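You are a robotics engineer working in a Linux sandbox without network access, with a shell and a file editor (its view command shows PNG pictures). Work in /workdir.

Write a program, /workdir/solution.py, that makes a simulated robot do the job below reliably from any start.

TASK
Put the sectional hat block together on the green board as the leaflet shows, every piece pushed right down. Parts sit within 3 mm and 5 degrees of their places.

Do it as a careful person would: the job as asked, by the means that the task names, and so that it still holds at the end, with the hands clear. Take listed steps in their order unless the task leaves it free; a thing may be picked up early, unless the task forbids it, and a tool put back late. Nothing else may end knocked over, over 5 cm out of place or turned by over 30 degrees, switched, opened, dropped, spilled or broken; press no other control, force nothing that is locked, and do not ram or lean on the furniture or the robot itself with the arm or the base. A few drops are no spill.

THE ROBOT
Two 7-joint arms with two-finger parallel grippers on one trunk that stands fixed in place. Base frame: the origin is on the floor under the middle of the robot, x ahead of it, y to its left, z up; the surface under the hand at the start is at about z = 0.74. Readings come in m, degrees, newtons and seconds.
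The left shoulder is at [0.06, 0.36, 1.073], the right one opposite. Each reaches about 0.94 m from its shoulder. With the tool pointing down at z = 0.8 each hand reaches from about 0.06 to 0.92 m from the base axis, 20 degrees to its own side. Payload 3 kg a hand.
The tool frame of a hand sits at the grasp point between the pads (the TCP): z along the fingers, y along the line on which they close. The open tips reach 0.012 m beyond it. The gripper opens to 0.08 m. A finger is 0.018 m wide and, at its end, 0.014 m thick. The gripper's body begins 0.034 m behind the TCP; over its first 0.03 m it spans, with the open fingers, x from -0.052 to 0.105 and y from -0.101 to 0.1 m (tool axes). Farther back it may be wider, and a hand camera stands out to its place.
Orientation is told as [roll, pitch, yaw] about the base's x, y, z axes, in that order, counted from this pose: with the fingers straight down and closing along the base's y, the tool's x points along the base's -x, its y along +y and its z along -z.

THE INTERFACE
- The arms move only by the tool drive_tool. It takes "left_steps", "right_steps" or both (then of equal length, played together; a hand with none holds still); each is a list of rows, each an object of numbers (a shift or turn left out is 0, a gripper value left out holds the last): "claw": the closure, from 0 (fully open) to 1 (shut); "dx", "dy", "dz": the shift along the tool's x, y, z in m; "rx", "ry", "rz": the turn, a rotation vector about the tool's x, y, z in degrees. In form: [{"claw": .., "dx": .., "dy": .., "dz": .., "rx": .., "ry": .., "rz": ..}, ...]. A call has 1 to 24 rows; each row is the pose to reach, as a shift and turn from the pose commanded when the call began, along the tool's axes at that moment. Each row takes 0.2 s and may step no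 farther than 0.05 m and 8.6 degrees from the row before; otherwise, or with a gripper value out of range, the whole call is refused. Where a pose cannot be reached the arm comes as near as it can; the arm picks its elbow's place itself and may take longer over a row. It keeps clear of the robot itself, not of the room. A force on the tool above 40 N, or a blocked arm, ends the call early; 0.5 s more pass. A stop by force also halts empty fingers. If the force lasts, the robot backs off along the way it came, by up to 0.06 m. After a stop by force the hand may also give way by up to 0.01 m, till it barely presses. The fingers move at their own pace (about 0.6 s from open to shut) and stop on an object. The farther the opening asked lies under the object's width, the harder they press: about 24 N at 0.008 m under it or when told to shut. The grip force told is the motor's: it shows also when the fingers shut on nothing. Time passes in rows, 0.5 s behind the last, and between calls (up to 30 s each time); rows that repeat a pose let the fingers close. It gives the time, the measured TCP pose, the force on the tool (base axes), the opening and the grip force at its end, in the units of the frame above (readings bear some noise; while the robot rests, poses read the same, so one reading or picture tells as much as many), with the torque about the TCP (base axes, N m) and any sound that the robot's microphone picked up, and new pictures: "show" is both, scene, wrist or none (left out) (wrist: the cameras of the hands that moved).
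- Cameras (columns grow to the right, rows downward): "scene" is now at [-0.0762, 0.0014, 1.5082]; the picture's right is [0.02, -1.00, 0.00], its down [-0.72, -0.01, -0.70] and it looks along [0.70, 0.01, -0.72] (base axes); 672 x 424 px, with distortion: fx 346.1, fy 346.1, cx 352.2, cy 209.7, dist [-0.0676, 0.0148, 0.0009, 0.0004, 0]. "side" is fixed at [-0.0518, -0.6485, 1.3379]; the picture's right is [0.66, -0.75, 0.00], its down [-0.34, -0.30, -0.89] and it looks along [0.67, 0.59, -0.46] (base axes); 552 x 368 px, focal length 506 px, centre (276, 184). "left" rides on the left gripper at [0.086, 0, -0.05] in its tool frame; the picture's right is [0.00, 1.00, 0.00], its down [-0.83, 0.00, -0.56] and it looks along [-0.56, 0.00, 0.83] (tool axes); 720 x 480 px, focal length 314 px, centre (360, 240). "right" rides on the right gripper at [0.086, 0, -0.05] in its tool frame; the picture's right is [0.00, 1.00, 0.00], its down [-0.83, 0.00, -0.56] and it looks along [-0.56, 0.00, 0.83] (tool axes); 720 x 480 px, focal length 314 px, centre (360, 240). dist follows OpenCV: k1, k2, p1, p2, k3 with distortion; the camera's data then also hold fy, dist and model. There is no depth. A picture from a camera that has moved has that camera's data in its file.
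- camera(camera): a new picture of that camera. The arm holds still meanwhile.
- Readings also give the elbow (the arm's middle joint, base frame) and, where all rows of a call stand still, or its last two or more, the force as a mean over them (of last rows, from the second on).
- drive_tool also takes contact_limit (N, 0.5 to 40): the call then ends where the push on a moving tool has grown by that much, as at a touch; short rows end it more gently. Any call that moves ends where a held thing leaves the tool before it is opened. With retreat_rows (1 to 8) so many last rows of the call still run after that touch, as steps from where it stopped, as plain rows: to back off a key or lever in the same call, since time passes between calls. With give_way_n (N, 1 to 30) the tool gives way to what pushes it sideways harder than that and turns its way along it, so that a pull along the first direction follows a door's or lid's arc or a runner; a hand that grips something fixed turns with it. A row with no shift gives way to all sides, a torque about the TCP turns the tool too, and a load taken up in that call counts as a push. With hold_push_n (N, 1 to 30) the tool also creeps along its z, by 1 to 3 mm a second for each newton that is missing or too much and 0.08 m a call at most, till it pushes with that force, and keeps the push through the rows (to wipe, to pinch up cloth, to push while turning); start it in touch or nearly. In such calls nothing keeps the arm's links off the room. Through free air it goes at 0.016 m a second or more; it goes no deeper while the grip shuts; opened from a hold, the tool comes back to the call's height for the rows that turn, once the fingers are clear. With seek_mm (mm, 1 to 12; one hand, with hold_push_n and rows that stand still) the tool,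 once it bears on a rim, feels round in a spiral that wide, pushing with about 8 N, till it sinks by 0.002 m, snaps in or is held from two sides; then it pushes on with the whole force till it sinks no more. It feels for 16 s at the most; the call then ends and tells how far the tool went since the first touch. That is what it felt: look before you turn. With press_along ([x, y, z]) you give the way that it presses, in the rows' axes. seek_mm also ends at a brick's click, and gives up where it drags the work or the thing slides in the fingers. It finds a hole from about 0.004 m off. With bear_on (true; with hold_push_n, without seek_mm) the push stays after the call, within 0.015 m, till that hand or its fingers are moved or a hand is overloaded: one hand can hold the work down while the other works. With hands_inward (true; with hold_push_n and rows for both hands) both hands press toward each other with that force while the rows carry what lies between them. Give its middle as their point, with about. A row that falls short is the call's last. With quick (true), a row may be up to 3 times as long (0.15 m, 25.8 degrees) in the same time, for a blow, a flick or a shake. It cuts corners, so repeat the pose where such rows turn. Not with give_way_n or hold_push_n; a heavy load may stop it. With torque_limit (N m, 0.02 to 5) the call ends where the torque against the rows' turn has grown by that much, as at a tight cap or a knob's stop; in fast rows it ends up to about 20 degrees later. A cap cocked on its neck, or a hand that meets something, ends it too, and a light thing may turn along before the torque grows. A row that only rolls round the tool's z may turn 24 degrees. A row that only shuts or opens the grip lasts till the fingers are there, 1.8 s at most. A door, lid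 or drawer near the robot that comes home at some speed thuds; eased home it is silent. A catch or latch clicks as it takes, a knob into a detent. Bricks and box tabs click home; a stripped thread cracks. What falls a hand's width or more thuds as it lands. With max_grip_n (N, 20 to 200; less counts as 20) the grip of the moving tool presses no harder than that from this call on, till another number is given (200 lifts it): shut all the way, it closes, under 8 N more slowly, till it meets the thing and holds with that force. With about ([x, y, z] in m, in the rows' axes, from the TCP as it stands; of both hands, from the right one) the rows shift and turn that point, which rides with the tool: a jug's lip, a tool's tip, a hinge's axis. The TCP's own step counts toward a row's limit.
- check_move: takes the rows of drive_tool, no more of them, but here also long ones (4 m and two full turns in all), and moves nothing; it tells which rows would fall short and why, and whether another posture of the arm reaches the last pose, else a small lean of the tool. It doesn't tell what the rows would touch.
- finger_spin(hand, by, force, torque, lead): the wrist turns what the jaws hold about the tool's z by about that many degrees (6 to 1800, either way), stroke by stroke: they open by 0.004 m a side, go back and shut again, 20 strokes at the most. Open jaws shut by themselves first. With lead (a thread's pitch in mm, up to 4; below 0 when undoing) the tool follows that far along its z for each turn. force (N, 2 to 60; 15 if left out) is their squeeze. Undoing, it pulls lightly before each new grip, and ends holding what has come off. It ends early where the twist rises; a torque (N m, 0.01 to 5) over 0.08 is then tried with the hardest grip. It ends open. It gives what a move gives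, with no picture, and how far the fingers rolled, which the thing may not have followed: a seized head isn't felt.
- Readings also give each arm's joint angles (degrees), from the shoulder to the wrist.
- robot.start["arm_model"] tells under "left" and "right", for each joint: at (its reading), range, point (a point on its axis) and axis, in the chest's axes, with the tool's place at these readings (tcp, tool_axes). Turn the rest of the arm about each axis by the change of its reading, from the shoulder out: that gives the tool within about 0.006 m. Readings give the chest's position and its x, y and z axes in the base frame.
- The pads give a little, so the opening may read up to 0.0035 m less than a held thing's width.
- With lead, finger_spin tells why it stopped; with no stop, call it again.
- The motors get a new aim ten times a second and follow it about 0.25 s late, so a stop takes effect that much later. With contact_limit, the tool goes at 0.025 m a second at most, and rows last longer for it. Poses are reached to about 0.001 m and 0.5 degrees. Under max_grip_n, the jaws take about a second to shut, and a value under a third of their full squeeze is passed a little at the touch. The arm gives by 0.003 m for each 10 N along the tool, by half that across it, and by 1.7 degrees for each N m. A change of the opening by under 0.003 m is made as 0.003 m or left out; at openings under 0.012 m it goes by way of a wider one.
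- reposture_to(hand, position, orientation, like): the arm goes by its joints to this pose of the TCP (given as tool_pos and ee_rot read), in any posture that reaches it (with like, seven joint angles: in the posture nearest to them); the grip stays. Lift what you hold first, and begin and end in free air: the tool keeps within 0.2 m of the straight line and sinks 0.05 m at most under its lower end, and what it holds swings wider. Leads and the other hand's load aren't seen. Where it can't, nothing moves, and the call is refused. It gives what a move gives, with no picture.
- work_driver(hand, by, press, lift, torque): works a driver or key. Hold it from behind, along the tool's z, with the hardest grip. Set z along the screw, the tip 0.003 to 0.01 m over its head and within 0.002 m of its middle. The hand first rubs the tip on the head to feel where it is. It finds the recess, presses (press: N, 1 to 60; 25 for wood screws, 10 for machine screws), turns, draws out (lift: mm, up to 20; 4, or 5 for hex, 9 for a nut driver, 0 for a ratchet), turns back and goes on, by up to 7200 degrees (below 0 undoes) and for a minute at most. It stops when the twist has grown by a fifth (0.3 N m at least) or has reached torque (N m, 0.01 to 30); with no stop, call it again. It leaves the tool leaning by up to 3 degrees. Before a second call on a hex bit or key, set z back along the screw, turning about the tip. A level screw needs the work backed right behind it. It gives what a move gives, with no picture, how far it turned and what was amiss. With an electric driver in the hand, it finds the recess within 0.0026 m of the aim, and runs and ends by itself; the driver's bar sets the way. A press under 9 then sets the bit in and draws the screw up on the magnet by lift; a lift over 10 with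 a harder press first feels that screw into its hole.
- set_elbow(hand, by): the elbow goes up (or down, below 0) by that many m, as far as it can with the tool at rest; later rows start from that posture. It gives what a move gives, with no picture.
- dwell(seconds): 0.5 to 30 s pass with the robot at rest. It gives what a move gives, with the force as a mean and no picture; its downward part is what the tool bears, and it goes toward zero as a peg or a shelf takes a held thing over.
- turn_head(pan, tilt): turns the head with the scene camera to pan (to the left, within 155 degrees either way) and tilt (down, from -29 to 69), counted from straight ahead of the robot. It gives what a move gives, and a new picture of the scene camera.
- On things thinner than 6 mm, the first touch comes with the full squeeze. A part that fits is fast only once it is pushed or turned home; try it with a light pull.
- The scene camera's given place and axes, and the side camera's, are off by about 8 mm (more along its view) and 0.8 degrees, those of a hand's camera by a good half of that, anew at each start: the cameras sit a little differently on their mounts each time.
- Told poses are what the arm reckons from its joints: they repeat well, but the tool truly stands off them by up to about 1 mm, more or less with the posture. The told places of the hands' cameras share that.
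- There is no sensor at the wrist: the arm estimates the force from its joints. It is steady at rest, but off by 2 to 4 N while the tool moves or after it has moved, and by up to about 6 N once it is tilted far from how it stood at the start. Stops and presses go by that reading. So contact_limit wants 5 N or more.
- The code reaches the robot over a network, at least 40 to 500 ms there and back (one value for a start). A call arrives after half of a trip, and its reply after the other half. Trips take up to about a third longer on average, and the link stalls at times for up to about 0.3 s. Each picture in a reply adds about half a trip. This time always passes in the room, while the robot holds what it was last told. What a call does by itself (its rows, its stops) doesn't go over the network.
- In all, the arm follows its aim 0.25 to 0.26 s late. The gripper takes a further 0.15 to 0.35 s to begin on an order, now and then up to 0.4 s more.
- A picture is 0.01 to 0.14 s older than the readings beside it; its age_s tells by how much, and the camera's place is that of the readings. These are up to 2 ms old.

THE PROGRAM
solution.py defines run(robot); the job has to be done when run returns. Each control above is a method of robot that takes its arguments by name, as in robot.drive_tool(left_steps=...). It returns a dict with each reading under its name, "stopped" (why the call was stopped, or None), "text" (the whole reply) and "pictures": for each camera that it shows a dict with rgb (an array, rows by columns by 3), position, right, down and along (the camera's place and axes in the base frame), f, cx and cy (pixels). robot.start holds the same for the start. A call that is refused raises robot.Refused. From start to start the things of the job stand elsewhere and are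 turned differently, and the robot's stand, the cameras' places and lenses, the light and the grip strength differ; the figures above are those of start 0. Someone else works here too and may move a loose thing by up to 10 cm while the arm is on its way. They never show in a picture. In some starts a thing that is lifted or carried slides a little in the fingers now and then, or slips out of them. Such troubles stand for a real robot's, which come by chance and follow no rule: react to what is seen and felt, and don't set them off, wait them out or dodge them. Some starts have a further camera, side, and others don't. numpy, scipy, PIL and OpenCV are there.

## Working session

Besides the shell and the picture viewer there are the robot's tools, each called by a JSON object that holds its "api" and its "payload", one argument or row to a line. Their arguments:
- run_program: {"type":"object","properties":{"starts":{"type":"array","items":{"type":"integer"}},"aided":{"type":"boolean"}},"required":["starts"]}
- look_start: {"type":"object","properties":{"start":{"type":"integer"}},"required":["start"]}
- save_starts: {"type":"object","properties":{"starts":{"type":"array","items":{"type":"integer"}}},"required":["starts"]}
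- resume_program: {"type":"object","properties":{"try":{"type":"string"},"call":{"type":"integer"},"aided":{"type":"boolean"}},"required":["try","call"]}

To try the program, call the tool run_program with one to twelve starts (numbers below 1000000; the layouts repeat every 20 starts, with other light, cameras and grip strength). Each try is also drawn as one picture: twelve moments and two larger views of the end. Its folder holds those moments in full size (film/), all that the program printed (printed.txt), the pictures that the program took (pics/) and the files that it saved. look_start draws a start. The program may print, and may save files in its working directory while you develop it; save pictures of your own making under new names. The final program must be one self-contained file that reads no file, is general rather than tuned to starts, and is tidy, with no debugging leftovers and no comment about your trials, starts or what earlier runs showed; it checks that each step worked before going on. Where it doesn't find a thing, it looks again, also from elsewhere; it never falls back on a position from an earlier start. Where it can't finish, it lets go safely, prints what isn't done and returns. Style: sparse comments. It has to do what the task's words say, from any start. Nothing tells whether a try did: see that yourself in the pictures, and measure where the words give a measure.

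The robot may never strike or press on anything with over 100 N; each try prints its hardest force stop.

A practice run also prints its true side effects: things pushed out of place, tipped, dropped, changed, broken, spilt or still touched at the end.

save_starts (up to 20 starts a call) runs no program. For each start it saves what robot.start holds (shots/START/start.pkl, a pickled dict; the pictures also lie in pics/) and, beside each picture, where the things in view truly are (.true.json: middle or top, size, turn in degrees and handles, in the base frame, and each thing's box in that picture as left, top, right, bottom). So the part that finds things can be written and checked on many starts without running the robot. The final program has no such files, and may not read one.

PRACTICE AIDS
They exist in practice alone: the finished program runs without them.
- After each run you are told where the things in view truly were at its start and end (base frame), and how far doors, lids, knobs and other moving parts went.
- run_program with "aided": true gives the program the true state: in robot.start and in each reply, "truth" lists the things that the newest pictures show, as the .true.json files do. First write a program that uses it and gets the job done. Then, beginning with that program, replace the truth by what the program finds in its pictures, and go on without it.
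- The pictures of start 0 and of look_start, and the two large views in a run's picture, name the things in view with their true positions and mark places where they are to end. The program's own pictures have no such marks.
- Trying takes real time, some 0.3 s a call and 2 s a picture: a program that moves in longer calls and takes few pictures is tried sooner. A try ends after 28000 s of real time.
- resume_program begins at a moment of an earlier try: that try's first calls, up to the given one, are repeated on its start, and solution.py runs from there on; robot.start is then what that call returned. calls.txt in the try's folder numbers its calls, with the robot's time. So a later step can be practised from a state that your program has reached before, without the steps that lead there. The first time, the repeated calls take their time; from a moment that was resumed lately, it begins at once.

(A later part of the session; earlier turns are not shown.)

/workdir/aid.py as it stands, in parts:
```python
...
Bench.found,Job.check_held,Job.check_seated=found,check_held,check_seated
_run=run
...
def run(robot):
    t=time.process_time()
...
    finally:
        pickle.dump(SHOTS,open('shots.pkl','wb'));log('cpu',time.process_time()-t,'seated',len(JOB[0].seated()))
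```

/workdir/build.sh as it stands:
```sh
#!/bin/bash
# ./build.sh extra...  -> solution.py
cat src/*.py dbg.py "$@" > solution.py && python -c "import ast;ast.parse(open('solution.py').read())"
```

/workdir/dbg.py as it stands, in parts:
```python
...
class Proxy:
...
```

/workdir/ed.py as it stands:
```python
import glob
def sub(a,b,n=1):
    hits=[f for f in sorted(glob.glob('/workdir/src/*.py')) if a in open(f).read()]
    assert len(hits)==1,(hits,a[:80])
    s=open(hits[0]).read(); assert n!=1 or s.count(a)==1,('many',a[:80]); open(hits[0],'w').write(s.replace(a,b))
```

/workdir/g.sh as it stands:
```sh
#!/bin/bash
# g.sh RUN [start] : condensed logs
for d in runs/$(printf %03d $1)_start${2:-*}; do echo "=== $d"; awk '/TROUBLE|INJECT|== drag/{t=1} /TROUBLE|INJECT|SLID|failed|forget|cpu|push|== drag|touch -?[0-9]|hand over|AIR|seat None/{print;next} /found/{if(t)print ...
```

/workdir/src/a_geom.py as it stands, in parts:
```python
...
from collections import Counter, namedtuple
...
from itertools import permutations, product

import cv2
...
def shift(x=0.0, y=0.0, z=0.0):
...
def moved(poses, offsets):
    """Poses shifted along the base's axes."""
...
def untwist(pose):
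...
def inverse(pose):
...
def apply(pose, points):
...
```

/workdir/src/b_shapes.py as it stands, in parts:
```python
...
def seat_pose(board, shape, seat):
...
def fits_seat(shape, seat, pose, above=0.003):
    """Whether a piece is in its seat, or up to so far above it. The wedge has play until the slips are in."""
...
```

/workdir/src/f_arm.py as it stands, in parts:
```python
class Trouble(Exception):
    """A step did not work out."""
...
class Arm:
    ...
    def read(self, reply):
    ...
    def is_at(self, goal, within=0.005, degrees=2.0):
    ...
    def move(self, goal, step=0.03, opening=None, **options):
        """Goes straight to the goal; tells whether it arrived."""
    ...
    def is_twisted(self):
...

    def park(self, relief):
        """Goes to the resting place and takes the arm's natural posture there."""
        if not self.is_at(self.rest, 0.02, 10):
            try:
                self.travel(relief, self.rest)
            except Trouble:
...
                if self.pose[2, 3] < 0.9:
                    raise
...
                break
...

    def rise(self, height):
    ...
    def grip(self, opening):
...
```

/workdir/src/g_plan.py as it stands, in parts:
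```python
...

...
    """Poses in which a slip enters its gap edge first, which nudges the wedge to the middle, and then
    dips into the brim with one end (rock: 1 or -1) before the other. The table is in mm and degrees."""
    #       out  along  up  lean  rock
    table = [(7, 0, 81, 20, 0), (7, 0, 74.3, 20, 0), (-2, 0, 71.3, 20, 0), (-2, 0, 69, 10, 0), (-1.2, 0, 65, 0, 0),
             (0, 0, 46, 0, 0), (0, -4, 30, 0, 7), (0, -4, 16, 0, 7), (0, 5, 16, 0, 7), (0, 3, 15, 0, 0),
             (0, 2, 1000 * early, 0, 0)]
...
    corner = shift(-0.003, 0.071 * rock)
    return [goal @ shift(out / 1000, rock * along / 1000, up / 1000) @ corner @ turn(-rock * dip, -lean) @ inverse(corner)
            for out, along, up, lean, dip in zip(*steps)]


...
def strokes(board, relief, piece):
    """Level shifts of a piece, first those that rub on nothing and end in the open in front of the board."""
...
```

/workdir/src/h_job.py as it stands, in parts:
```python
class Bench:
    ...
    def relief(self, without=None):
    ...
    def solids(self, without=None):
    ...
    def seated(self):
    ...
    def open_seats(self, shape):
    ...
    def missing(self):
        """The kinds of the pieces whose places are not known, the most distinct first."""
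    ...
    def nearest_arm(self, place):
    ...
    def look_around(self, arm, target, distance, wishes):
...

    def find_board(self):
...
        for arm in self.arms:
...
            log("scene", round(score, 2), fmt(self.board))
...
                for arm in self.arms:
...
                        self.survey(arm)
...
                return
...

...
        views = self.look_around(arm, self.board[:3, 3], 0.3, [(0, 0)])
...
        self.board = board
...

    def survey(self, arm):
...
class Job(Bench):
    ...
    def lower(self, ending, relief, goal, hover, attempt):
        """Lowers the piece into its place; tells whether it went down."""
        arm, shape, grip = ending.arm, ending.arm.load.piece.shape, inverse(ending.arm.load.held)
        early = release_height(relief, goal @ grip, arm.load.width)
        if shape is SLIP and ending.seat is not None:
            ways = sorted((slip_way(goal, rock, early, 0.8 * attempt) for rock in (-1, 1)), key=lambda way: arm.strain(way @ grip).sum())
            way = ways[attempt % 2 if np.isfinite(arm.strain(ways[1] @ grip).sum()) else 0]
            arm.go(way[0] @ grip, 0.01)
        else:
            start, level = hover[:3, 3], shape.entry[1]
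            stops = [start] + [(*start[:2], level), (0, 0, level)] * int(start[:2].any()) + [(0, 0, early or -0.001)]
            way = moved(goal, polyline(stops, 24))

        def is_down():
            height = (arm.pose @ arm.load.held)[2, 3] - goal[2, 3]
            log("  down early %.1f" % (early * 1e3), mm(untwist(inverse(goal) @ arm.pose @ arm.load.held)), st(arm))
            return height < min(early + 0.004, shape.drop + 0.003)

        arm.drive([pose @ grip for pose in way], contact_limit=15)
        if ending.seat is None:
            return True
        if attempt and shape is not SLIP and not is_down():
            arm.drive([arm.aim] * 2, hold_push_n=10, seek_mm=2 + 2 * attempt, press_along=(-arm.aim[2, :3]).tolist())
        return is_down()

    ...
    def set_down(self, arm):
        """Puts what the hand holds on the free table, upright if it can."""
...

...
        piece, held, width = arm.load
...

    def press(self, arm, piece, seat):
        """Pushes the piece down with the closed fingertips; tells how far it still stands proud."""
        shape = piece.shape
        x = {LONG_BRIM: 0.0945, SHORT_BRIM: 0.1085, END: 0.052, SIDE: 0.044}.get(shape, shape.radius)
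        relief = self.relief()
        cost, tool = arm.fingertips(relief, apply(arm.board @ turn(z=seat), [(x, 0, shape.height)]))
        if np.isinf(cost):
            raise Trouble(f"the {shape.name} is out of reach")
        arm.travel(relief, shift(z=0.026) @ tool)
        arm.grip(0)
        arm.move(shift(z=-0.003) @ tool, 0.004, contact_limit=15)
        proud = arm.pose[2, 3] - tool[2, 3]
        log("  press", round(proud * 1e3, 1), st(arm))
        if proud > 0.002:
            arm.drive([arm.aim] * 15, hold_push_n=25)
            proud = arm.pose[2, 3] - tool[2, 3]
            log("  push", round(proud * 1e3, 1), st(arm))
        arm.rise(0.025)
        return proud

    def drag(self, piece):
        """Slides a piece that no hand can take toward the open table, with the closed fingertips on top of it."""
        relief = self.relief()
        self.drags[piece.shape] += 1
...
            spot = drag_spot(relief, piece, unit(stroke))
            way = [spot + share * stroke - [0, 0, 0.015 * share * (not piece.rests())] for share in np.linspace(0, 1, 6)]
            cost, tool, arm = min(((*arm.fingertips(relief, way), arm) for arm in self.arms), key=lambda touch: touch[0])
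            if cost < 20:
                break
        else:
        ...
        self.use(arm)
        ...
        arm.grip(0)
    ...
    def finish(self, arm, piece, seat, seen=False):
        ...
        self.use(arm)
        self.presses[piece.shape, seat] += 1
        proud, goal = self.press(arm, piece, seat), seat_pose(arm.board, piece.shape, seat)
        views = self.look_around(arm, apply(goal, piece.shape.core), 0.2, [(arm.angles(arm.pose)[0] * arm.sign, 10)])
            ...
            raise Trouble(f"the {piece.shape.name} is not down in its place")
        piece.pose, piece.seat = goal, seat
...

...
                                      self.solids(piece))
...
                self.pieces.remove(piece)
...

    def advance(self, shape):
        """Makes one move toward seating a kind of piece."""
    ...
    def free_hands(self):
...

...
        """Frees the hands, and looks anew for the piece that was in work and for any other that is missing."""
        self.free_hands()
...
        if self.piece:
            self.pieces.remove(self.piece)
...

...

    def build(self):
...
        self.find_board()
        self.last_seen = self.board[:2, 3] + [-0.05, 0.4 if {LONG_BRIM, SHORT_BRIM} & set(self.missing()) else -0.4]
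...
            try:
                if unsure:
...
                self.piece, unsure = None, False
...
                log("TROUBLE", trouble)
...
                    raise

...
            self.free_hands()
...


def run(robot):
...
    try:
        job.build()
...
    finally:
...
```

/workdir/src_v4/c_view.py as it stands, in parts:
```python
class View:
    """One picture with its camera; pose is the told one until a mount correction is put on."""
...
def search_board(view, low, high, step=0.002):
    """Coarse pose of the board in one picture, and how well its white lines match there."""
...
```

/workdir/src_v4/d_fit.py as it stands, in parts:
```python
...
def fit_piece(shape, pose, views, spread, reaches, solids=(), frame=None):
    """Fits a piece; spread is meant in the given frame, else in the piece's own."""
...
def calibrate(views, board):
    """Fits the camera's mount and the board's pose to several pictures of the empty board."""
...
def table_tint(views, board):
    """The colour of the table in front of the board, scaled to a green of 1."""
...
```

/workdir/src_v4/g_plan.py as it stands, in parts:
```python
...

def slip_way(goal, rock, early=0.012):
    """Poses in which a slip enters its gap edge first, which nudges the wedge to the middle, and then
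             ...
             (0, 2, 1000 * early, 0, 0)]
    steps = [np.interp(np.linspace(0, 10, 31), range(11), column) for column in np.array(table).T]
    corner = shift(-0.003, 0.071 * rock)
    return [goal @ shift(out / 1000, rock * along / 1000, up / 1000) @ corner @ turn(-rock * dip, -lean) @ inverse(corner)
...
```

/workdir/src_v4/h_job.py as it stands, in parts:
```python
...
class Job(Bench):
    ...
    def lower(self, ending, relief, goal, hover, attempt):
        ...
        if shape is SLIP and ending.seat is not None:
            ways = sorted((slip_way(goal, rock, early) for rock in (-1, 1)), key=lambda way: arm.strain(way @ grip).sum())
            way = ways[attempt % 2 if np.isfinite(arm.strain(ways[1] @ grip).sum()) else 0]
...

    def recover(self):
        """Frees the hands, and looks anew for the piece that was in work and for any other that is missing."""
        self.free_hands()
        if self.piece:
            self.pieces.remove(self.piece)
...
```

```bash
cd /workdir && grep -c side_views src/h_job.py && cat > e5.py <<'E'
from ed import sub
sub('''from itertools import permutations, product
''','''from contextlib import suppress
from itertools import permutations, product
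''')
sub('''        return abs(self.joints[2]) > 55
''','''        return abs(self.joints[2]) > 55 or not self.load and (abs(self.joints[4]) > 110 or self.joints[5] < 0)
''')
sub('''            except Trouble:
                if self.pose[2, 3] < 0.9:
                    raise
        if abs(self.joints[2]) > 20 or not self.is_at(self.rest, 0.02, 10):
            self.read(self.robot.reposture_to(hand=self.side, position=self.rest[:3, 3].tolist(), orientation=[0, 0, 0],
                                              like=[-20, -40, 0, 160, 0, 65, -20]))
''','''            except Trouble:
                self.move(moved(self.pose, max(1.0 - self.pose[2, 3], 0) * UP))
                if self.pose[2, 3] < 0.9:
                    raise
        for offset in ((0, 0, 0), (0, 0, 0.1), (0.1, -0.08 * self.sign, 0.05), (0, 0, 0)):
            if self.is_at(self.rest, 0.11, 10) and abs(self.joints[2]) < 20 and not self.is_twisted():
                break
            with suppress(self.robot.Refused):
                self.read(self.robot.reposture_to(hand=self.side, position=(self.rest[:3, 3] + offset).tolist(),
                                                  orientation=[0, 0, 0], like=[-20, -40, 0, 160, 0, 65, -20]))
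''')
sub('''    def find_board(self):
        for arm in self.arms:
            arm.go(shift(z=max(0, 1.04 - arm.pose[2, 3])) @ arm.pose)
            arm.go(arm.rest)
        score, self.board = search_board(View(self.robot.camera(camera="scene")["pictures"]["scene"]), (0.35, -0.4), (0.9, 0.4))
        log("scene", round(score, 2), fmt(self.board))
        for arm in self.arms:
            views = self.look_around(arm, self.board[:3, 3], 0.3, [(0, 0)])
            score, self.board = search_board(views[0], self.board[:2, 3] - 0.08, self.board[:2, 3] + 0.08)
            views += self.look_around(arm, self.board[:3, 3], 0.25, [(0, -15), (-75, 10), (-150, 12)])
            arm.mount, arm.board, share = calibrate(views, self.board)
            self.board, arm.balance = arm.board, table_tint(views, arm.board)
            log(arm.side, mm(untwist(arm.mount)), fmt(arm.board), round(score, 2), round(share, 2))
            self.survey(arm)
''','''    def find_board(self):
        """Finds the board with the head camera, measures it with each hand's camera and surveys the pieces."""
        for arm in self.arms:
            arm.move(moved(arm.pose, max(1.04 - arm.pose[2, 3], 0) * UP))
            arm.move(arm.rest)
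        for pan, tilt in ((0, 46), (15, 55), (-15, 38), (0, 62)):
            view = View(self.robot.turn_head(pan=pan, tilt=tilt)["pictures"]["scene"])
            score, self.board = search_board(view, (0.35, -0.4), (0.9, 0.4))
            log("scene", round(score, 2), fmt(self.board))
            with suppress(Trouble):
                for arm in self.arms:
                    if arm.board is None and score > 0.3:
                        self.measure_board(arm)
                        self.survey(arm)
            if all(arm.board is not None for arm in self.arms):
                self.board = self.arms[-1].board
                return
        raise Trouble("the board is nowhere to be seen")

    def measure_board(self, arm):
        views = self.look_around(arm, self.board[:3, 3], 0.3, [(0, 0)])
        score, board = search_board(views[0], self.board[:2, 3] - 0.08, self.board[:2, 3] + 0.08) if views else (0, None)
        if score < 0.25:
            raise Trouble(f"the {arm.side} hand does not see the board")
        self.board = board
        views += self.look_around(arm, board[:3, 3], 0.25, [(0, -15), (-75, 10), (-150, 12)])
        mount, board, share = calibrate(views, board)
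        log(arm.side, mm(untwist(mount)), fmt(board), round(score, 2), round(share, 2))
        if share < 0.45:
            raise Trouble(f"the {arm.side} hand's pictures of the board do not agree")
        self.board, arm.board, arm.mount, arm.balance = board, board, mount, table_tint(views, board)
''')
sub('''def slip_way(goal, rock, early=0.012):''','''def slip_way(goal, rock, early=0.012, deeper=0.0):''')
sub('''    steps = [np.interp(np.linspace(0, 10, 31), range(11), column) for column in np.array(table).T]
''','''    table = np.array(table, float)
    table[1:4, 2] -= deeper
    steps = [np.interp(np.linspace(0, 10, 31), range(11), column) for column in table.T]
''')
sub('''slip_way(goal, rock, early) for rock''','''slip_way(goal, rock, early, 0.8 * attempt) for rock''')
sub('''        self.presses[piece.shape, seat] += 1
        proud, goal''','''        self.presses[piece.shape, seat] += 1
        proud, goal''')
sub('''        piece.pose, piece.seat = goal, seat
''','''        piece.pose, piece.seat = goal, seat
        del self.presses[piece.shape, seat]

    def verify(self):
        """Looks the block over from several sides; a piece that is not in its seat counts as missing again."""
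        arm = self.nearest_arm(self.board[:2, 3])
        views = self.look_around(arm, arm.board[:3, 3] + 0.04 * UP, 0.24, [(30, 10), (-45, 20), (-120, 20)])
        for piece in self.seated() if views else ():
            goal = seat_pose(arm.board, piece.shape, piece.seat)
            pose, support = fit_piece(piece.shape, goal, views, (0.003, 0.003, 0.002, 1, 1, 2), (0.004, 0.002, 0.002),
                                      self.solids(piece))
            log("  verify", piece.shape.name, piece.seat, mm(untwist(inverse(goal) @ pose)), round(support, 2))
            if support < 0.2 or not fits_seat(piece.shape, goal, pose, 0.004):
                self.pieces.remove(piece)
                self.last_seen = goal[:2, 3]
''')
sub('''        for arm in self.arms:
            if arm.load:
                self.set_down(arm)
''','''        for arm in self.arms:
            if arm.load:
                with suppress(Trouble):
                    self.set_down(arm)
            if arm.load:
                self.let_go(arm)
''')
sub('''    def press(self, arm, piece, seat):''','''    def let_go(self, arm):
        """Lowers what the hand holds onto whatever is under it."""
        piece, held, width = arm.load
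        height = apply(arm.pose @ held, piece.shape.corners)[:, 2].min() - TABLE_Z
        arm.move(moved(arm.pose, -height * UP), 0.005, contact_limit=10)
        piece.pose, arm.load = arm.pose @ held, None
        arm.grip(width + 0.01)
        arm.rise(0.08)

    def press(self, arm, piece, seat):''')
s=open('src/h_job.py').read()
s=s[:s.index('    def build(self):')]+'''    def undone(self):
        return [shape for shape in LEAFLET_ORDER for _ in self.open_seats(shape)]

    def build(self):
        """Works through the leaflet, taking up each trouble as it comes, until the block has passed its check."""
        self.find_board()
        self.last_seen = self.board[:2, 3] + [-0.05, 0.4 if {LONG_BRIM, SHORT_BRIM} & set(self.missing()) else -0.4]
        troubles, unsure = Counter(), bool(self.missing())
        while self.undone():
            shape = self.undone()[0]
            try:
                if unsure:
                    self.recover(troubles[shape] % 3 == 2)
                self.advance(self.undone()[0])
                self.piece, unsure = None, False
                if not self.undone():
                    self.verify()
                if self.missing() and self.undone() and not any(map(self.loose, LEAFLET_ORDER)):
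                    raise Trouble(f"the {self.undone()[0].name} is not in its place")
            except (Trouble, self.robot.Refused) as trouble:
                troubles[shape], unsure = troubles[shape] + 1, True
                log("TROUBLE", trouble)
                if troubles[shape] > 8 or self.searches > 2:
                    raise

    def leave(self):
        """Puts down what is still held and clears the hands away."""
        with suppress(Trouble, self.robot.Refused):
            self.free_hands()
        for arm in self.arms if self.board is not None else ():
            with suppress(Trouble, self.robot.Refused):
                arm.park(self.relief())


def run(robot):
    job = Job(robot)
    try:
        job.build()
    except (Trouble, robot.Refused) as trouble:
        print(f"Stopped: {trouble}.")
    finally:
        job.leave()
    if job.undone():
        print("Not in place: " + ", ".join(shape.name for shape in job.undone()) + ".")
    else:
        print("The hat block is together.")
'''
open('src/h_job.py','w').write(s)
sub('''    def recover(self):
        """Frees the hands, and looks anew for the piece that was in work and for any other that is missing."""
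        self.free_hands()
''','''    def recover(self, in_doubt=False):
        """Frees the hands, and looks anew for the piece that was in work and for any other that is missing."""
        self.free_hands()
        if in_doubt:
            self.verify()
''')
sub('''        self.drags[piece.shape] += 1
        for stroke in strokes(self.board, self.relief(piece), piece)[2 * (self.drags[piece.shape] - 1):40]:''','''        self.drags[piece.shape] += 1
        for stroke in strokes(self.board, self.relief(piece), piece)[2 * (self.drags[piece.shape] - 1):24]:''')
E
python e5.py && python - <<'E'
s=open('/workdir/aid.py').read()
s=s[:s.index('def run(robot):')]+'''_run=run
_init=Job.__init__
def init(self,robot): _init(self,robot);JOB.append(self)
Job.__init__=init
def run(robot):
    t=time.process_time()
    try: _run(Proxy(robot))
    finally:
        pickle.dump(SHOTS,open('shots.pkl','wb'));log('cpu',time.process_time()-t,'seated',len(JOB[0].seated()))
'''
open('/workdir/aid.py','w').write(s)
E
sed -n '/def drag(self/,/^    def finish/p' src/h_job.py | head -14
```

```text
4
    def drag(self, piece):
        """Slides a piece that no hand can take toward the open table, with the closed fingertips on top of it."""
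        relief = self.relief()
        self.drags[piece.shape] += 1
        for stroke in strokes(self.board, self.relief(piece), piece)[2 * (self.drags[piece.shape] - 1):24]:
            spot = drag_spot(relief, piece, unit(stroke))
            way = [spot + share * stroke - [0, 0, 0.015 * share * (not piece.rests())] for share in np.linspace(0, 1, 6)]
            cost, tool, arm = min(((*arm.fingertips(relief, way), arm) for arm in self.arms), key=lambda touch: touch[0])
            if cost < 20:
                break
        else:
            raise Trouble(f"no hand can get at the {piece.shape.name}")
        log("== drag", piece.shape.name, arm.side, stroke.round(3), round(cost, 1), "from", fmt(piece.pose))
        self.use(arm)
```

```bash
cd /workdir && cat > e6.py <<'E'
from ed import sub
sub('''                    self.verify()
                if self.missing() and self.undone() and not any(map(self.loose, LEAFLET_ORDER)):
                    raise Trouble(f"the {self.undone()[0].name} is not in its place")
''','''                    self.verify()
                    if self.undone():
                        raise Trouble(f"a {self.undone()[0].name} is not in its place")
''')
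E
python e6.py && sed -i 's/^SEED=.*/SEED=1/' inject.py && ./build.sh aid.py && python -c "
import solution" && rm -f log.txt joints.txt
```

```text
(no output)
```

{"api": "run_program", "payload": {
  "starts": [41,45,57,59],
  "aided": true
}}

```text
start 41: the program ran to its end; ended at 645 s after 357 calls; force stops 0; side effects: none; picture: runs/028_start41/film.png
truly, at the start (base frame, m): long brim piece middle [0.59, 0.17, 0.752], turned 0.0 degrees; short brim piece middle [0.59, 0.25, 0.752], turned 90.0 degrees; crown end piece middle [0.543, -0.234, 0.777], turned -88.0 degrees; crown side piece middle [0.66, -0.254, 0.777], turned 83.0 degrees; sizing slip middle [0.521, -0.413, 0.782], turned -87.0 degrees; long brim piece middle [0.574, 0.333, 0.752], turned 1.0 degrees; short brim piece middle [0.621, 0.436, 0.752], turned 86.0 degrees; crown end piece middle [0.52, -0.329, 0.777], turned -104.0 degrees; crown side piece middle [0.619, -0.514, 0.777], turned 73.0 degrees; sizing slip middle [0.522, -0.449, 0.782], turned -87.0 degrees; crown wedge middle [0.655, -0.349, 0.777], turned -108.0 degrees; slip holder middle [0.521, -0.431, 0.751], turned -87.0 degrees; leaflet middle [0.832, 0.179, 0.873], turned -89.0 degrees; leaflet middle [0.826, -0.32, 0.873], turned 90.0 degrees
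truly, at the end (base frame, m): long brim piece middle [0.506, -0.03, 0.77], turned 90.0 degrees; short brim piece middle [0.592, -0.127, 0.77], turned -90.0 degrees; crown end piece middle [0.592, -0.089, 0.795], turned -90.0 degrees; crown side piece middle [0.545, -0.031, 0.795], turned 90.0 degrees; sizing slip middle [0.594, -0.004, 0.795], turned 90.0 degrees; long brim piece middle [0.678, -0.03, 0.77], turned -90.0 degrees; short brim piece middle [0.592, 0.067, 0.77], turned 90.0 degrees; crown end piece middle [0.592, 0.029, 0.795], turned 90.0 degrees; crown side piece middle [0.639, -0.031, 0.795], turned -90.0 degrees; sizing slip middle [0.593, -0.057, 0.795], turned -90.0 degrees; crown wedge middle [0.592, -0.031, 0.795], turned -90.0 degrees; yellow felt flower middle [0.505, 0.53, 0.746], turned -67.0 degrees; slip holder middle [0.521, -0.431, 0.751], turned -87.0 degrees; red felt flower middle [0.505, 0.615, 0.746], turned -90.0 degrees; blue felt flower middle [0.59, 0.53, 0.746], turned -21.0 degrees; pink felt flower middle [0.59, 0.615, 0.746], turned -44.0 degrees
The hat block is together.

start 45: the program ran to its end; ended at 797 s after 431 calls; force stops 0; side effects: none; picture: runs/028_start45/film.png
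truly, at the start (base frame, m): long brim piece middle [0.612, 0.115, 0.752], turned 0.0 degrees; short brim piece middle [0.59, 0.2, 0.752], turned 90.0 degrees; crown end piece middle [0.523, -0.281, 0.777], turned -105.0 degrees; crown side piece middle [0.681, -0.281, 0.777], turned -89.0 degrees; sizing slip middle [0.528, -0.509, 0.782], turned -104.0 degrees; long brim piece middle [0.59, 0.28, 0.752], turned 0.0 degrees; short brim piece middle [0.518, 0.371, 0.752], turned 90.0 degrees; crown end piece middle [0.54, -0.395, 0.777], turned -87.0 degrees; crown side piece middle [0.677, -0.476, 0.777], turned -76.0 degrees; sizing slip middle [0.52, -0.544, 0.782], turned -104.0 degrees; crown wedge middle [0.672, -0.378, 0.777], turned -178.0 degrees; slip holder middle [0.524, -0.526, 0.751], turned -104.0 degrees; leaflet middle [0.831, 0.107, 0.873], turned -89.0 degrees; leaflet middle [0.826, -0.37, 0.873], turned 90.0 degrees
truly, at the end (base frame, m): long brim piece middle [0.506, -0.08, 0.77], turned 90.0 degrees; short brim piece middle [0.592, -0.177, 0.77], turned -90.0 degrees; crown end piece middle [0.592, -0.021, 0.795], turned 90.0 degrees; crown side piece middle [0.545, -0.08, 0.795], turned 90.0 degrees; sizing slip middle [0.591, -0.107, 0.795], turned -90.0 degrees; long brim piece middle [0.678, -0.08, 0.77], turned -90.0 degrees; short brim piece middle [0.592, 0.017, 0.77], turned 90.0 degrees; crown end piece middle [0.592, -0.139, 0.795], turned -90.0 degrees; crown side piece middle [0.639, -0.081, 0.795], turned -90.0 degrees; sizing slip middle [0.594, -0.054, 0.795], turned 90.0 degrees; crown wedge middle [0.592, -0.08, 0.795], turned -90.0 degrees; yellow felt flower middle [0.505, 0.48, 0.746], turned -67.0 degrees;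 slip holder middle [0.524, -0.526, 0.751], turned -104.0 degrees; red felt flower middle [0.505, 0.565, 0.746], turned -90.0 degrees; blue felt flower middle [0.59, 0.48, 0.746], turned -21.0 degrees; pink felt flower middle [0.59, 0.565, 0.746], turned -44.0 degrees
The hat block is together.

start 57: the program ran to its end; ended at 606 s after 353 calls; force stops 0; side effects: none; picture: runs/028_start57/film.png
truly, at the start (base frame, m): long brim piece middle [0.686, 0.167, 0.752], turned 2.0 degrees; short brim piece middle [0.69, 0.25, 0.752], turned 90.0 degrees; crown end piece middle [0.597, -0.239, 0.777], turned -99.0 degrees; crown side piece middle [0.724, -0.246, 0.777], turned -73.0 degrees; sizing slip middle [0.64, -0.412, 0.782], turned -90.0 degrees; long brim piece middle [0.69, 0.33, 0.752], turned 0.0 degrees; short brim piece middle [0.668, 0.425, 0.752], turned 81.0 degrees; crown end piece middle [0.624, -0.337, 0.777], turned -99.0 degrees; crown side piece middle [0.768, -0.398, 0.777], turned -87.0 degrees; sizing slip middle [0.64, -0.448, 0.782], turned -90.0 degrees; crown wedge middle [0.505, -0.486, 0.777], turned 72.0 degrees; slip holder middle [0.64, -0.43, 0.751], turned -90.0 degrees
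truly, at the end (base frame, m): long brim piece middle [0.606, -0.03, 0.77], turned 90.0 degrees; short brim piece middle [0.692, -0.128, 0.77], turned -90.0 degrees; crown end piece middle [0.692, -0.089, 0.795], turned -90.0 degrees; crown side piece middle [0.645, -0.03, 0.795], turned 90.0 degrees; sizing slip middle [0.694, -0.004, 0.795], turned 90.0 degrees; long brim piece middle [0.778, -0.03, 0.77], turned -90.0 degrees; short brim piece middle [0.692, 0.067, 0.77], turned 90.0 degrees; crown end piece middle [0.692, 0.029, 0.795], turned 90.0 degrees; crown side piece middle [0.739, -0.03, 0.795], turned -90.0 degrees; sizing slip middle [0.691, -0.056, 0.795], turned -90.0 degrees; crown wedge middle [0.693, -0.03, 0.795], turned 90.0 degrees; yellow felt flower middle [0.605, 0.53, 0.746], turned -67.0 degrees; slip holder middle [0.64, -0.43, 0.751], turned -90.0 degrees; red felt flower middle [0.605, 0.615, 0.746], turned -90.0 degrees; blue felt flower middle [0.69, 0.53, 0.746], turned -21.0 degrees
The hat block is together.

start 59: the program ran to its end; ended at 1585 s after 717 calls; force stops 0; side effects: none; picture: runs/028_start59/film.png
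truly, at the start (base frame, m): long brim piece middle [0.698, 0.112, 0.752], turned -1.0 degrees; short brim piece middle [0.69, 0.2, 0.752], turned 90.0 degrees; crown end piece middle [0.52, -0.275, 0.777], turned -103.0 degrees; crown side piece middle [0.694, -0.338, 0.777], turned -96.0 degrees; sizing slip middle [0.615, -0.468, 0.782], turned -82.0 degrees; long brim piece middle [0.69, 0.28, 0.752], turned 0.0 degrees; short brim piece middle [0.592, 0.382, 0.752], turned 103.0 degrees; crown end piece middle [0.571, -0.384, 0.777], turned -100.0 degrees; crown side piece middle [0.664, -0.577, 0.777], turned -76.0 degrees; sizing slip middle [0.62, -0.504, 0.782], turned -82.0 degrees; crown wedge middle [0.792, -0.326, 0.777], turned 93.0 degrees; leaflet middle [0.95, 0.117, 0.873], turned -90.0 degrees; slip holder middle [0.618, -0.486, 0.751], turned -82.0 degrees
truly, at the end (base frame, m): long brim piece middle [0.607, -0.08, 0.77], turned 90.0 degrees; short brim piece middle [0.692, 0.017, 0.77], turned 90.0 degrees; crown end piece middle [0.692, -0.139, 0.795], turned -90.0 degrees; crown side piece middle [0.739, -0.08, 0.795], turned -91.0 degrees; sizing slip middle [0.472, -0.08, 0.743], turned 103.0 degrees; long brim piece middle [0.777, -0.08, 0.77], turned -90.0 degrees; short brim piece middle [0.691, -0.177, 0.77], turned -90.0 degrees; crown end piece middle [0.692, -0.021, 0.795], turned 90.0 degrees; crown side piece middle [0.645, -0.08, 0.795], turned 90.0 degrees; sizing slip middle [0.62, -0.504, 0.782], turned -82.0 degrees; crown wedge middle [0.693, -0.077, 0.795], turned -91.0 degrees; yellow felt flower middle [0.605, 0.48, 0.746], turned -67.0 degrees; slip holder middle [0.618, -0.486, 0.751], turned -82.0 degrees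; red felt flower middle [0.605, 0.565, 0.746], turned -90.0 degrees; blue felt flower middle [0.69, 0.48, 0.746], turned -21.0 degrees; pink felt flower middle [0.69, 0.565, 0.746], turned -44.0 degrees
Stopped: the left hand did not get through: out of reach.
Not in place: sizing slip, sizing slip.
```

```bash
cd /workdir && W=190 ./g.sh 28; grep -h -A14 "== sizing" runs/028_start4[15]/log.txt runs/028_start57/log.txt | grep -E "held|truth|down" | cut -c1-130; grep -h verify runs/028_start*/log.txt | awk '{print $NF}' | tr '\n' ' '
```

```text
=== runs/028_start41
[305]   held [-0.1, -0.1, 0.0, -0.0, -0.2, -0.1] 0.62 [0.2, -0.1, -0.6, 0.1, -1.0, 0.1] 0.7 SLID
[357] cpu 38.454191058 seated 11
=== runs/028_start45
[161] TROUBLE the end is no longer in its place
[174]   found end (565.2 -442.2 739.9) yaw -96.7 tilt 0.0 0.0 0.86 d [1.2, -0.2, 0.4] yaw -0.7 tilt 0/0.0
[226] == side seat None right cost 5.1 G [1, 0, 52] ax 1 tool [1, 0, 0] skew 0  from (681.9 -281.8 740.1) yaw 1.1 tilt 0.0 -0.0
[272] == side seat None right cost 5.1 G [1, 0, 52] ax 1 tool [14, 0, 0] skew 0  from (677.3 -477.6 739.9) yaw 14.2 tilt -0.0 -0.0
[314] == wedge seat None right cost 9.3 G [0, 0, 57] ax 0 tool [1, 0, 0] skew 0  from (674.0 -379.4 739.8) yaw -88.8 tilt 0.0 0.0
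[410]   held [-0.0, -0.1, -0.2, 0.2, -0.4, 0.2] 0.74 [0.0, -0.0, -0.1, 0.0, -0.3, 0.1] 0.85 SLID
[431] cpu 55.614046892 seated 11
=== runs/028_start57
[300]   held [0.1, -0.0, -0.4, 0.2, 0.0, -0.1] 0.69 [0.6, -0.1, -1.1, 0.3, -0.6, -0.0] 0.84 SLID
[353] cpu 36.707897106000004 seated 11
=== runs/028_start59
[64] TROUBLE the long brim slipped 
[76]   found long brim (619.8 113.6 739.7) yaw 90.0 tilt 0.0 -0.0 0.85 d [-0.2, 0.6, -0.3] yaw -0.0 tilt 0/0.0
[131] TROUBLE the short brim is no longer in its place
[143]   found short brim (501.2 424.3 739.3) yaw 98.1 tilt -0.0 -0.0 0.75 d [-0.8, 0.3, -0.7] yaw 0.1 tilt 0/0.0
[286]   held [-0.9, 0.1, 0.1, 0.1, -0.9, -0.0] 0.05 [-5.3, -0.0, 12.0, 0.1, 21.7, -0.0] 0.33 SLID
[288]   held [0.1, 0.1, 0.1, -0.1, 0.1, 0.1] 0.21 [8.9, -0.4, 9.0, -0.3, -13.3, 0.6] 0.4 SLID
[314] TROUBLE the wedge slipped 
[326]   found wedge (736.1 -300.2 739.6) yaw -90.0 tilt 0.0 -0.0 0.68 d [0.1, -1.2, -0.0] yaw -0.0 tilt 0/0.0
[353] TROUBLE the wedge is not down in its place
[385]   found wedge (693.5 -77.8 758.0) yaw -1.2 tilt 0.3 -0.6 0.54 d [0.1, -1.0, 0.3] yaw -0.2 tilt 0/0.7
[403] TROUBLE the sizing slip slipped 
[414]   found sizing slip (625.2 -359.7 743.0) yaw -71.4 tilt 0.0 90.0 0.76 d [0.1, -1.2, -0.0] yaw -15.4 tilt 90/90.0
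[414] == sizing slip seat -90 right cost 56.7 G [-10, 48, 37] ax 2 tool [19, 0, 0] skew 0 AIR (442.3 -35.1 827.7) yaw 92.5 tilt -4.7 45.1 from (625.2 -359.7 743.0) yaw -71.4 tilt 0.0 90.0
[427] TROUBLE the sizing slip slipped 
[449]   found sizing slip (469.7 -290.5 743.0) yaw 9.1 tilt -0.0 90.0 0.81 d [-0.3, -0.6, -0.0] yaw -11.9 tilt 90/90.0
[449] == sizing slip seat -90 right cost 45.9 G [-10, 0, 37] ax 2 tool [99, 0, 0] skew 0 AIR (395.1 -34.4 823.1) yaw 80.0 tilt -9.4 45.3 from (469.7 -290.5 743.0) yaw 9.1 tilt -0.0 90.0
[462] TROUBLE the sizing slip slipped 
[474]   found sizing slip (449.6 -199.4 743.2) yaw 31.3 tilt -0.0 90.0 0.83 d [0.7, 0.1, 0.2] yaw -14.7 tilt 90/90.0
[474] == sizing slip seat 90 right cost 45.7 G [-10, 0, 37] ax 2 tool [-59, 0, 0] skew 0 AIR (435.1 -39.7 823.1) yaw 85.0 tilt 9.4 45.3 from (449.6 -199.4 743.2) yaw 31.3 tilt -0.0 90.0
[488]   hand over 10.7 gap 5.6 [-180.   -0.   45.]
[498] TROUBLE the left hand did not get through: out of reach
[517]   found sizing slip (471.9 -118.2 743.0) yaw 89.9 tilt -0.0 90.0 0.8 d [0.0, -0.7, 0.0] yaw -13.1 tilt 90/90.0
[517] == sizing slip seat 90 right cost 45.5 G [-10, 0, 37] ax 2 tool [0, 0, 0] skew 0 AIR (435.1 -39.7 823.1) yaw 85.0 tilt 9.4 45.3 from (471.9 -118.2 743.0) yaw 89.9 tilt -0.0 90.0
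[529] TROUBLE the sizing slip slipped 
[547]   found sizing slip (471.4 -118.5 743.0) yaw 89.9 tilt -0.0 90.0 0.81 d [0.4, -0.0, 0.0] yaw -15.1 tilt 90/90.0
[547] == sizing slip seat 90 right cost 45.5 G [-10, 0, 37] ax 2 tool [0, 0, 0] skew 0 AIR (435.1 -39.7 823.1) yaw 85.0 tilt 9.4 45.3 from (471.4 -118.5 743.0) yaw 89.9 tilt -0.0 90.0
[561]   hand over 10.8 gap 5.3 [-180.   -0.   45.]
[571] TROUBLE the left hand did not get through: out of reach
[590]   found sizing slip (472.7 -118.0 743.1) yaw 90.4 tilt -0.0 90.0 0.8 d [-0.6, -0.5, 0.1] yaw -13.6 tilt 90/90.0
[590] == sizing slip seat 90 right cost 45.5 G [-10, 0, 37] ax 2 tool [0, 0, 0] skew 0 AIR (435.1 -39.7 823.1) yaw 85.0 tilt 9.4 45.3 from (472.7 -118.0 743.1) yaw 90.4 tilt -0.0 90.0
[604]   hand over 10.9 gap 5.1 [-180.   -0.   45.]
[614] TROUBLE the left hand did not get through: out of reach
[633]   found sizing slip (471.8 -118.4 743.0) yaw 89.5 tilt -0.0 90.0 0.8 d [0.1, 0.1, 0.0] yaw -13.5 tilt 90/90.0
[633] == sizing slip seat 90 right cost 45.5 G [-10, 0, 37] ax 2 tool [0, 0, 0] skew 0 AIR (435.1 -39.7 823.1) yaw 85.0 tilt 9.4 45.3 from (471.8 -118.4 743.0) yaw 89.5 tilt -0.0 90.0
[646]   hand over 10.6 gap 5.8 [-180.   -0.   45.]
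[656] TROUBLE the left hand did not get through: out of reach
[682]   found sizing slip (471.9 -118.0 743.0) yaw 90.3 tilt -0.0 90.0 0.8 d [-0.3, -0.5, -0.0] yaw -13.7 tilt 90/90.0
[682] == sizing slip seat 90 right cost 45.5 G [-10, 0, 37] ax 2 tool [0, 0, 0] skew 0 AIR (435.1 -39.7 823.1) yaw 85.0 tilt 9.4 45.3 from (471.9 -118.0 743.0) yaw 90.3 tilt -0.0 90.0
[696]   hand over 10.7 gap 5.6 [-180.    0.   45.]
[706] TROUBLE the left hand did not get through: out of reach
[717] cpu 309.81738697000003 seated 9
[305]   held [-0.1, -0.1, 0.0, -0.0, -0.2, -0.1] 0.62 [0.2, -0.1, -0.6, 0.1, -1.0, 0.1] 0.7 SLID
[305]     truth d [-0.8, 0.3, -0.2] yaw 0.0 tilt 0/1.0
[309]   down early 12.8 [0.1, -3.0, 13.4, 0.0, 0.0, 0.0] F [0.7, -1.3, -0.2] open 5.0 t 556
[318]     seated truth d [-1.0, -0.7, 0.5] yaw 0.1 tilt 0/0.0
[335]   held [0.0, -0.2, 0.1, -0.0, -0.3, 0.1] 0.6 [0.3, -0.2, 0.1, 0.3, -0.3, 0.1] 0.57 
[335]     truth d [0.5, -1.0, -0.7] yaw -0.2 tilt 0/0.3
[339]   down early 12.3 [1.0, -1.4, 12.9, 0.2, -0.4, 0.0] F [-0.1, -0.6, -0.7] open 5.0 t 612
[348]     seated truth d [-2.2, 0.3, 0.5] yaw 0.1 tilt 0/0.0
[378]   held [-0.1, -0.1, 0.4, 0.1, -0.1, 0.2] 0.59 [0.1, -0.2, 1.2, 0.0, -0.8, 0.1] 0.63 
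[378]     truth d [0.9, -1.0, -0.2] yaw -0.2 tilt 0/0.1
[382]   down early 11.7 [0.0, -2.8, 11.7, -0.2, -0.0, 0.1] F [-1.3, -0.7, 0.4] open 5.0 t 702
[391]     seated truth d [1.3, -0.5, 0.3] yaw -0.3 tilt 0/0.0
[410]   held [-0.0, -0.1, -0.2, 0.2, -0.4, 0.2] 0.74 [0.0, -0.0, -0.1, 0.0, -0.3, 0.1] 0.85 SLID
[410]     truth d [1.5, 0.1, 0.3] yaw -0.2 tilt 0/0.2
[414]   down early 12.2 [-0.3, -2.1, 11.8, 0.0, -0.0, -0.0] F [-1.6, 0.4, 0.8] open 5.0 t 764
[423]     seated truth d [-0.4, 0.5, 0.3] yaw -0.3 tilt 0/0.0
[300]   held [0.1, -0.0, -0.4, 0.2, 0.0, -0.1] 0.69 [0.6, -0.1, -1.1, 0.3, -0.6, -0.0] 0.84 SLID
[300]     truth d [1.0, 0.6, 0.9] yaw -0.1 tilt 0/0.6
[304]   down early 12.6 [-0.3, -2.7, 11.8, 0.0, 0.0, -0.0] F [0.3, 1.1, 1.5] open 5.0 t 524
[314]     seated truth d [-1.0, 1.6, 0.6] yaw -0.3 tilt 0/0.0
[332]   held [-0.0, 0.1, -0.4, -0.0, -0.3, -0.1] 0.48 [0.4, -0.0, -1.6, -0.1, -1.1, -0.1] 0.53 
[332]     truth d [0.7, -0.1, -0.5] yaw -0.1 tilt 0/0.5
[336]   down early 12.3 [0.2, -2.3, 11.9, -0.3, -0.1, 0.1] F [-0.3, 1.7, 2.0] open 5.0 t 580
[345]     seated truth d [1.8, -0.4, 0.6] yaw -0.3 tilt 0/0.0
0.83 0.86 0.7 0.72 0.54 0.52 0.65 0.73 0.54 0.6 0.65 0.84 0.79 0.74 0.74 0.51 0.54 0.58 0.57 0.58 0.61 0.51 0.85 0.88 0.72 0.7 0.52 0.61 0.6 0.63 0.66 0.58 0.63 0.83 0.76 0.71 0.57 0.42 0.52 0.86 0.69 0.82 0.77 0.71 0.57 0.44 0.51 0.85 0.69 0.68 0.84 0.77 0.72 0.57 0.43 0.56 0.86 0.69 0.65 0.85 0.76 0.72 0.59 0.44 0.57 0.87 0.7 0.63 
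```

```bash
cd /workdir && sed -n '/== crown wedge/,$p' runs/028_start59/log.txt | grep -v "short:" | cut -c1-200 | head -70
```

```text
[301] == crown wedge seat 0 right cost 4.3 G [0, 0, 74] ax 1 tool [3, -6, 0] skew 0  from (791.8 -326.4 739.8) yaw -177.3 tilt 0.0 0.0
[304]   pre [-0.3, 0.5, -0.2, -0.0, -0.0, 0.5] 0.86
[306]   pre [-0.5, 0.7, -0.6, -0.0, 0.0, 0.3] 0.84
[311]   shut [-0.8, 0.9, -0.0, -0.1, 0.3, -0.1] 0.68 0.0452
[313]    stop: stopped in row 17 (right hand): the held thing left the tool; the commanded pose is now the measured one
[314] TROUBLE the crown wedge slipped out of the fingers
[326]   found crown wedge (736.1 -300.2 739.6) yaw -90.0 tilt 0.0 -0.0 0.68 d [0.1, -1.2, -0.0] yaw -0.0 tilt 0/0.0
[326] == crown wedge seat 0 right cost 4.3 G [0, 0, 74] ax 1 tool [90, -6, 0] skew 0  from (736.1 -300.2 739.6) yaw -90.0 tilt 0.0 -0.0
[329]   pre [-0.3, 0.1, -0.1, 0.0, 0.0, 0.4] 0.71
[331]   pre [-0.4, 0.4, -0.1, -0.0, -0.0, 0.3] 0.66
[336]   shut [-0.8, 1.0, 0.2, -0.2, -0.2, 0.4] 0.5 0.0452
[341]   held [-0.0, 0.1, 0.2, 0.0, -0.1, -0.6] 0.58 [-0.0, 0.2, 0.3, 0.0, -0.2, -0.8] 0.6 
[341]     truth d [0.2, -0.3, -0.5] yaw 0.8 tilt 0/0.4
[341]   board [0.3, 0.2, -0.0, 0.0, 0.0, 0.1] 0.48
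[343]   down early 15.1 [0.4, -0.2, 15.1, 0.2, -0.3, -0.2] F [-0.4, -3.3, -1.4] open 45.2 t 719
[350]   press 0.4 F [-3.6, -5.2, 4.0] open 0.0 t 730
[353]   inspect [0.3, 0.3, 0.0, -0.0, 0.0, -0.5] 0.27
[353]     seated truth d [-0.9, -4.0, 0.2] yaw 0.9 tilt 0/0.0
[353] TROUBLE the crown wedge is not down in its place
[360]   verify long brim piece 0 [-0.4, 0.2, -0.5, -0.1, -0.1, 0.1] 0.83
[360]   verify short brim piece 90 [-1.1, -1.0, 0.7, -0.3, -0.5, -0.8] 0.76
[360]   verify crown end piece 90 [1.2, -0.1, 0.9, 0.1, -1.0, -0.1] 0.71
[360]   verify crown end piece -90 [0.2, 0.4, 0.8, 0.0, -0.6, 0.5] 0.57
[360]   verify crown side piece 0 [-0.4, -0.1, 0.7, -0.2, 0.3, -0.6] 0.42
[360]   verify crown side piece 180 [-0.9, 0.7, 1.3, 0.3, 0.3, -0.1] 0.52
[360]   verify long brim piece 180 [-0.4, -0.2, -0.6, 0.1, 0.1, 0.1] 0.86
[360]   verify short brim piece -90 [-1.2, -0.8, 0.2, 0.1, -0.2, -0.5] 0.69
[371]   hint crown wedge (694.5 -77.7 757.4) yaw -1.3 tilt 0.2 -1.4 0.55
[385]   found crown wedge (693.5 -77.8 758.0) yaw -1.2 tilt 0.3 -0.6 0.54 d [0.1, -1.0, 0.3] yaw -0.2 tilt 0/0.7
[388]   press 0.5 F [-4.1, -3.7, 4.4] open 0.0 t 857
[391]   inspect [1.0, 2.5, 0.0, -0.0, -0.0, -1.1] 0.64
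[391]     seated truth d [-0.9, -4.0, 0.2] yaw 0.9 tilt 0/0.0
[391] == sizing slip seat 90 right cost 3.6 G [0, 0, 76] ax 0 tool [8, 0, 0] skew 0  from (615.3 -468.9 745.1) yaw -82.4 tilt -0.0 0.0
[394]   pre [0.6, -0.2, 0.0, 0.0, 0.0, 0.1] 0.78
[396]   pre [0.7, -0.4, 0.1, 0.0, 0.0, 0.0] 0.83
[401]   shut [0.1, -0.4, 0.1, -0.2, 0.1, -0.1] 0.71 0.0053
[403]    stop: stopped in row 10 (right hand): the held thing left the tool; the commanded pose is now the measured one
[403] TROUBLE the sizing slip slipped out of the fingers
[414]   found sizing slip (625.2 -359.7 743.0) yaw -71.4 tilt 0.0 90.0 0.76 d [0.1, -1.2, -0.0] yaw -15.4 tilt 90/90.0
[414] == sizing slip seat -90 right cost 56.7 G [-10, 48, 37] ax 2 tool [19, 0, 0] skew 0 AIR (442.3 -35.1 827.7) yaw 92.5 tilt -4.7 45.1 from (625.2 -359.7 743.0) yaw -71.4 tilt 0.0 90.0
[417]   pre [0.4, 0.7, 0.4, -0.0, 0.0, -0.0] 0.96
[419]   pre [1.0, 1.4, 0.9, -0.1, -0.0, 0.0] 0.9
[424]   shut [-0.1, 0.8, 0.8, 0.6, -0.0, 0.0] 0.84 0.074
[426]    stop: stopped in row 20 (right hand): the held thing left the tool; the commanded pose is now the measured one
[427] TROUBLE the sizing slip slipped out of the fingers
[438]   verify long brim piece 0 [-0.4, 0.2, -0.5, -0.2, -0.0, 0.1] 0.82
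[438]   verify short brim piece 90 [-1.2, -1.0, 0.5, -0.3, -0.4, -0.8] 0.77
[438]   verify crown end piece 90 [0.9, -0.0, 1.0, 0.2, -0.9, -0.0] 0.71
[438]   verify crown end piece -90 [-0.1, 0.2, 1.4, -0.0, -0.3, 0.5] 0.57
[438]   verify crown side piece 0 [-0.4, -0.1, 1.1, -0.1, 0.3, -1.0] 0.44
[438]   verify crown side piece 180 [-1.0, 1.0, 1.7, 0.4, 0.4, -0.1] 0.51
[438]   verify long brim piece 180 [-0.4, -0.0, -0.5, 0.0, -0.1, 0.0] 0.85
[438]   verify short brim piece -90 [-1.3, -1.1, 0.8, 0.2, -0.5, -0.5] 0.69
[438]   verify crown wedge 0 [-0.0, 2.5, 1.6, -0.1, 0.2, -0.7] 0.68
[449]   found sizing slip (469.7 -290.5 743.0) yaw 9.1 tilt -0.0 90.0 0.81 d [-0.3, -0.6, -0.0] yaw -11.9 tilt 90/90.0
[449] == sizing slip seat -90 right cost 45.9 G [-10, 0, 37] ax 2 tool [99, 0, 0] skew 0 AIR (395.1 -34.4 823.1) yaw 80.0 tilt -9.4 45.3 from (469.7 -290.5 743.0) yaw 9.1 tilt -0.0 90.0
[452]   pre [0.1, -0.7, 0.6, -0.0, 0.0, 0.0] 0.9
[454]   pre [0.9, -0.7, 0.8, -0.1, -0.0, 0.0] 0.71
[459]   shut [0.1, 0.1, 1.9, -0.2, 0.1, -0.0] 0.69 0.074
[461]    stop: stopped in row 9 (right hand): the held thing left the tool; the commanded pose is now the measured one
[462] TROUBLE the sizing slip slipped out of the fingers
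[474]   found sizing slip (449.6 -199.4 743.2) yaw 31.3 tilt -0.0 90.0 0.83 d [0.7, 0.1, 0.2] yaw -14.7 tilt 90/90.0
[474] == sizing slip seat 90 right cost 45.7 G [-10, 0, 37] ax 2 tool [-59, 0, 0] skew 0 AIR (435.1 -39.7 823.1) yaw 85.0 tilt 9.4 45.3 from (449.6 -199.4 743.2) yaw 31.3 tilt -0.0 90.0
[477]   pre [0.2, 0.3, -0.1, -0.1, -0.0, -0.0] 0.85
[479]   pre [1.2, -0.1, -0.1, -0.0, -0.0, -0.0] 0.7
[484]   shut [0.3, 0.1, 0.0, -0.0, -0.1, 0.1] 0.69 0.074
[488]   held [-0.1, 0.0, 0.2, 0.1, 0.0, -0.0] 0.71 [-0.1, 0.0, -0.2, -0.2, -0.6, -0.3] 0.74 
[488]     truth d [0.4, -0.2, -1.1] yaw -5.0 tilt 46/46.5
[488]   hand over 10.7 gap 5.6 [-180.   -0.   45.]
[498] TROUBLE the left hand did not get through: out of reach
```

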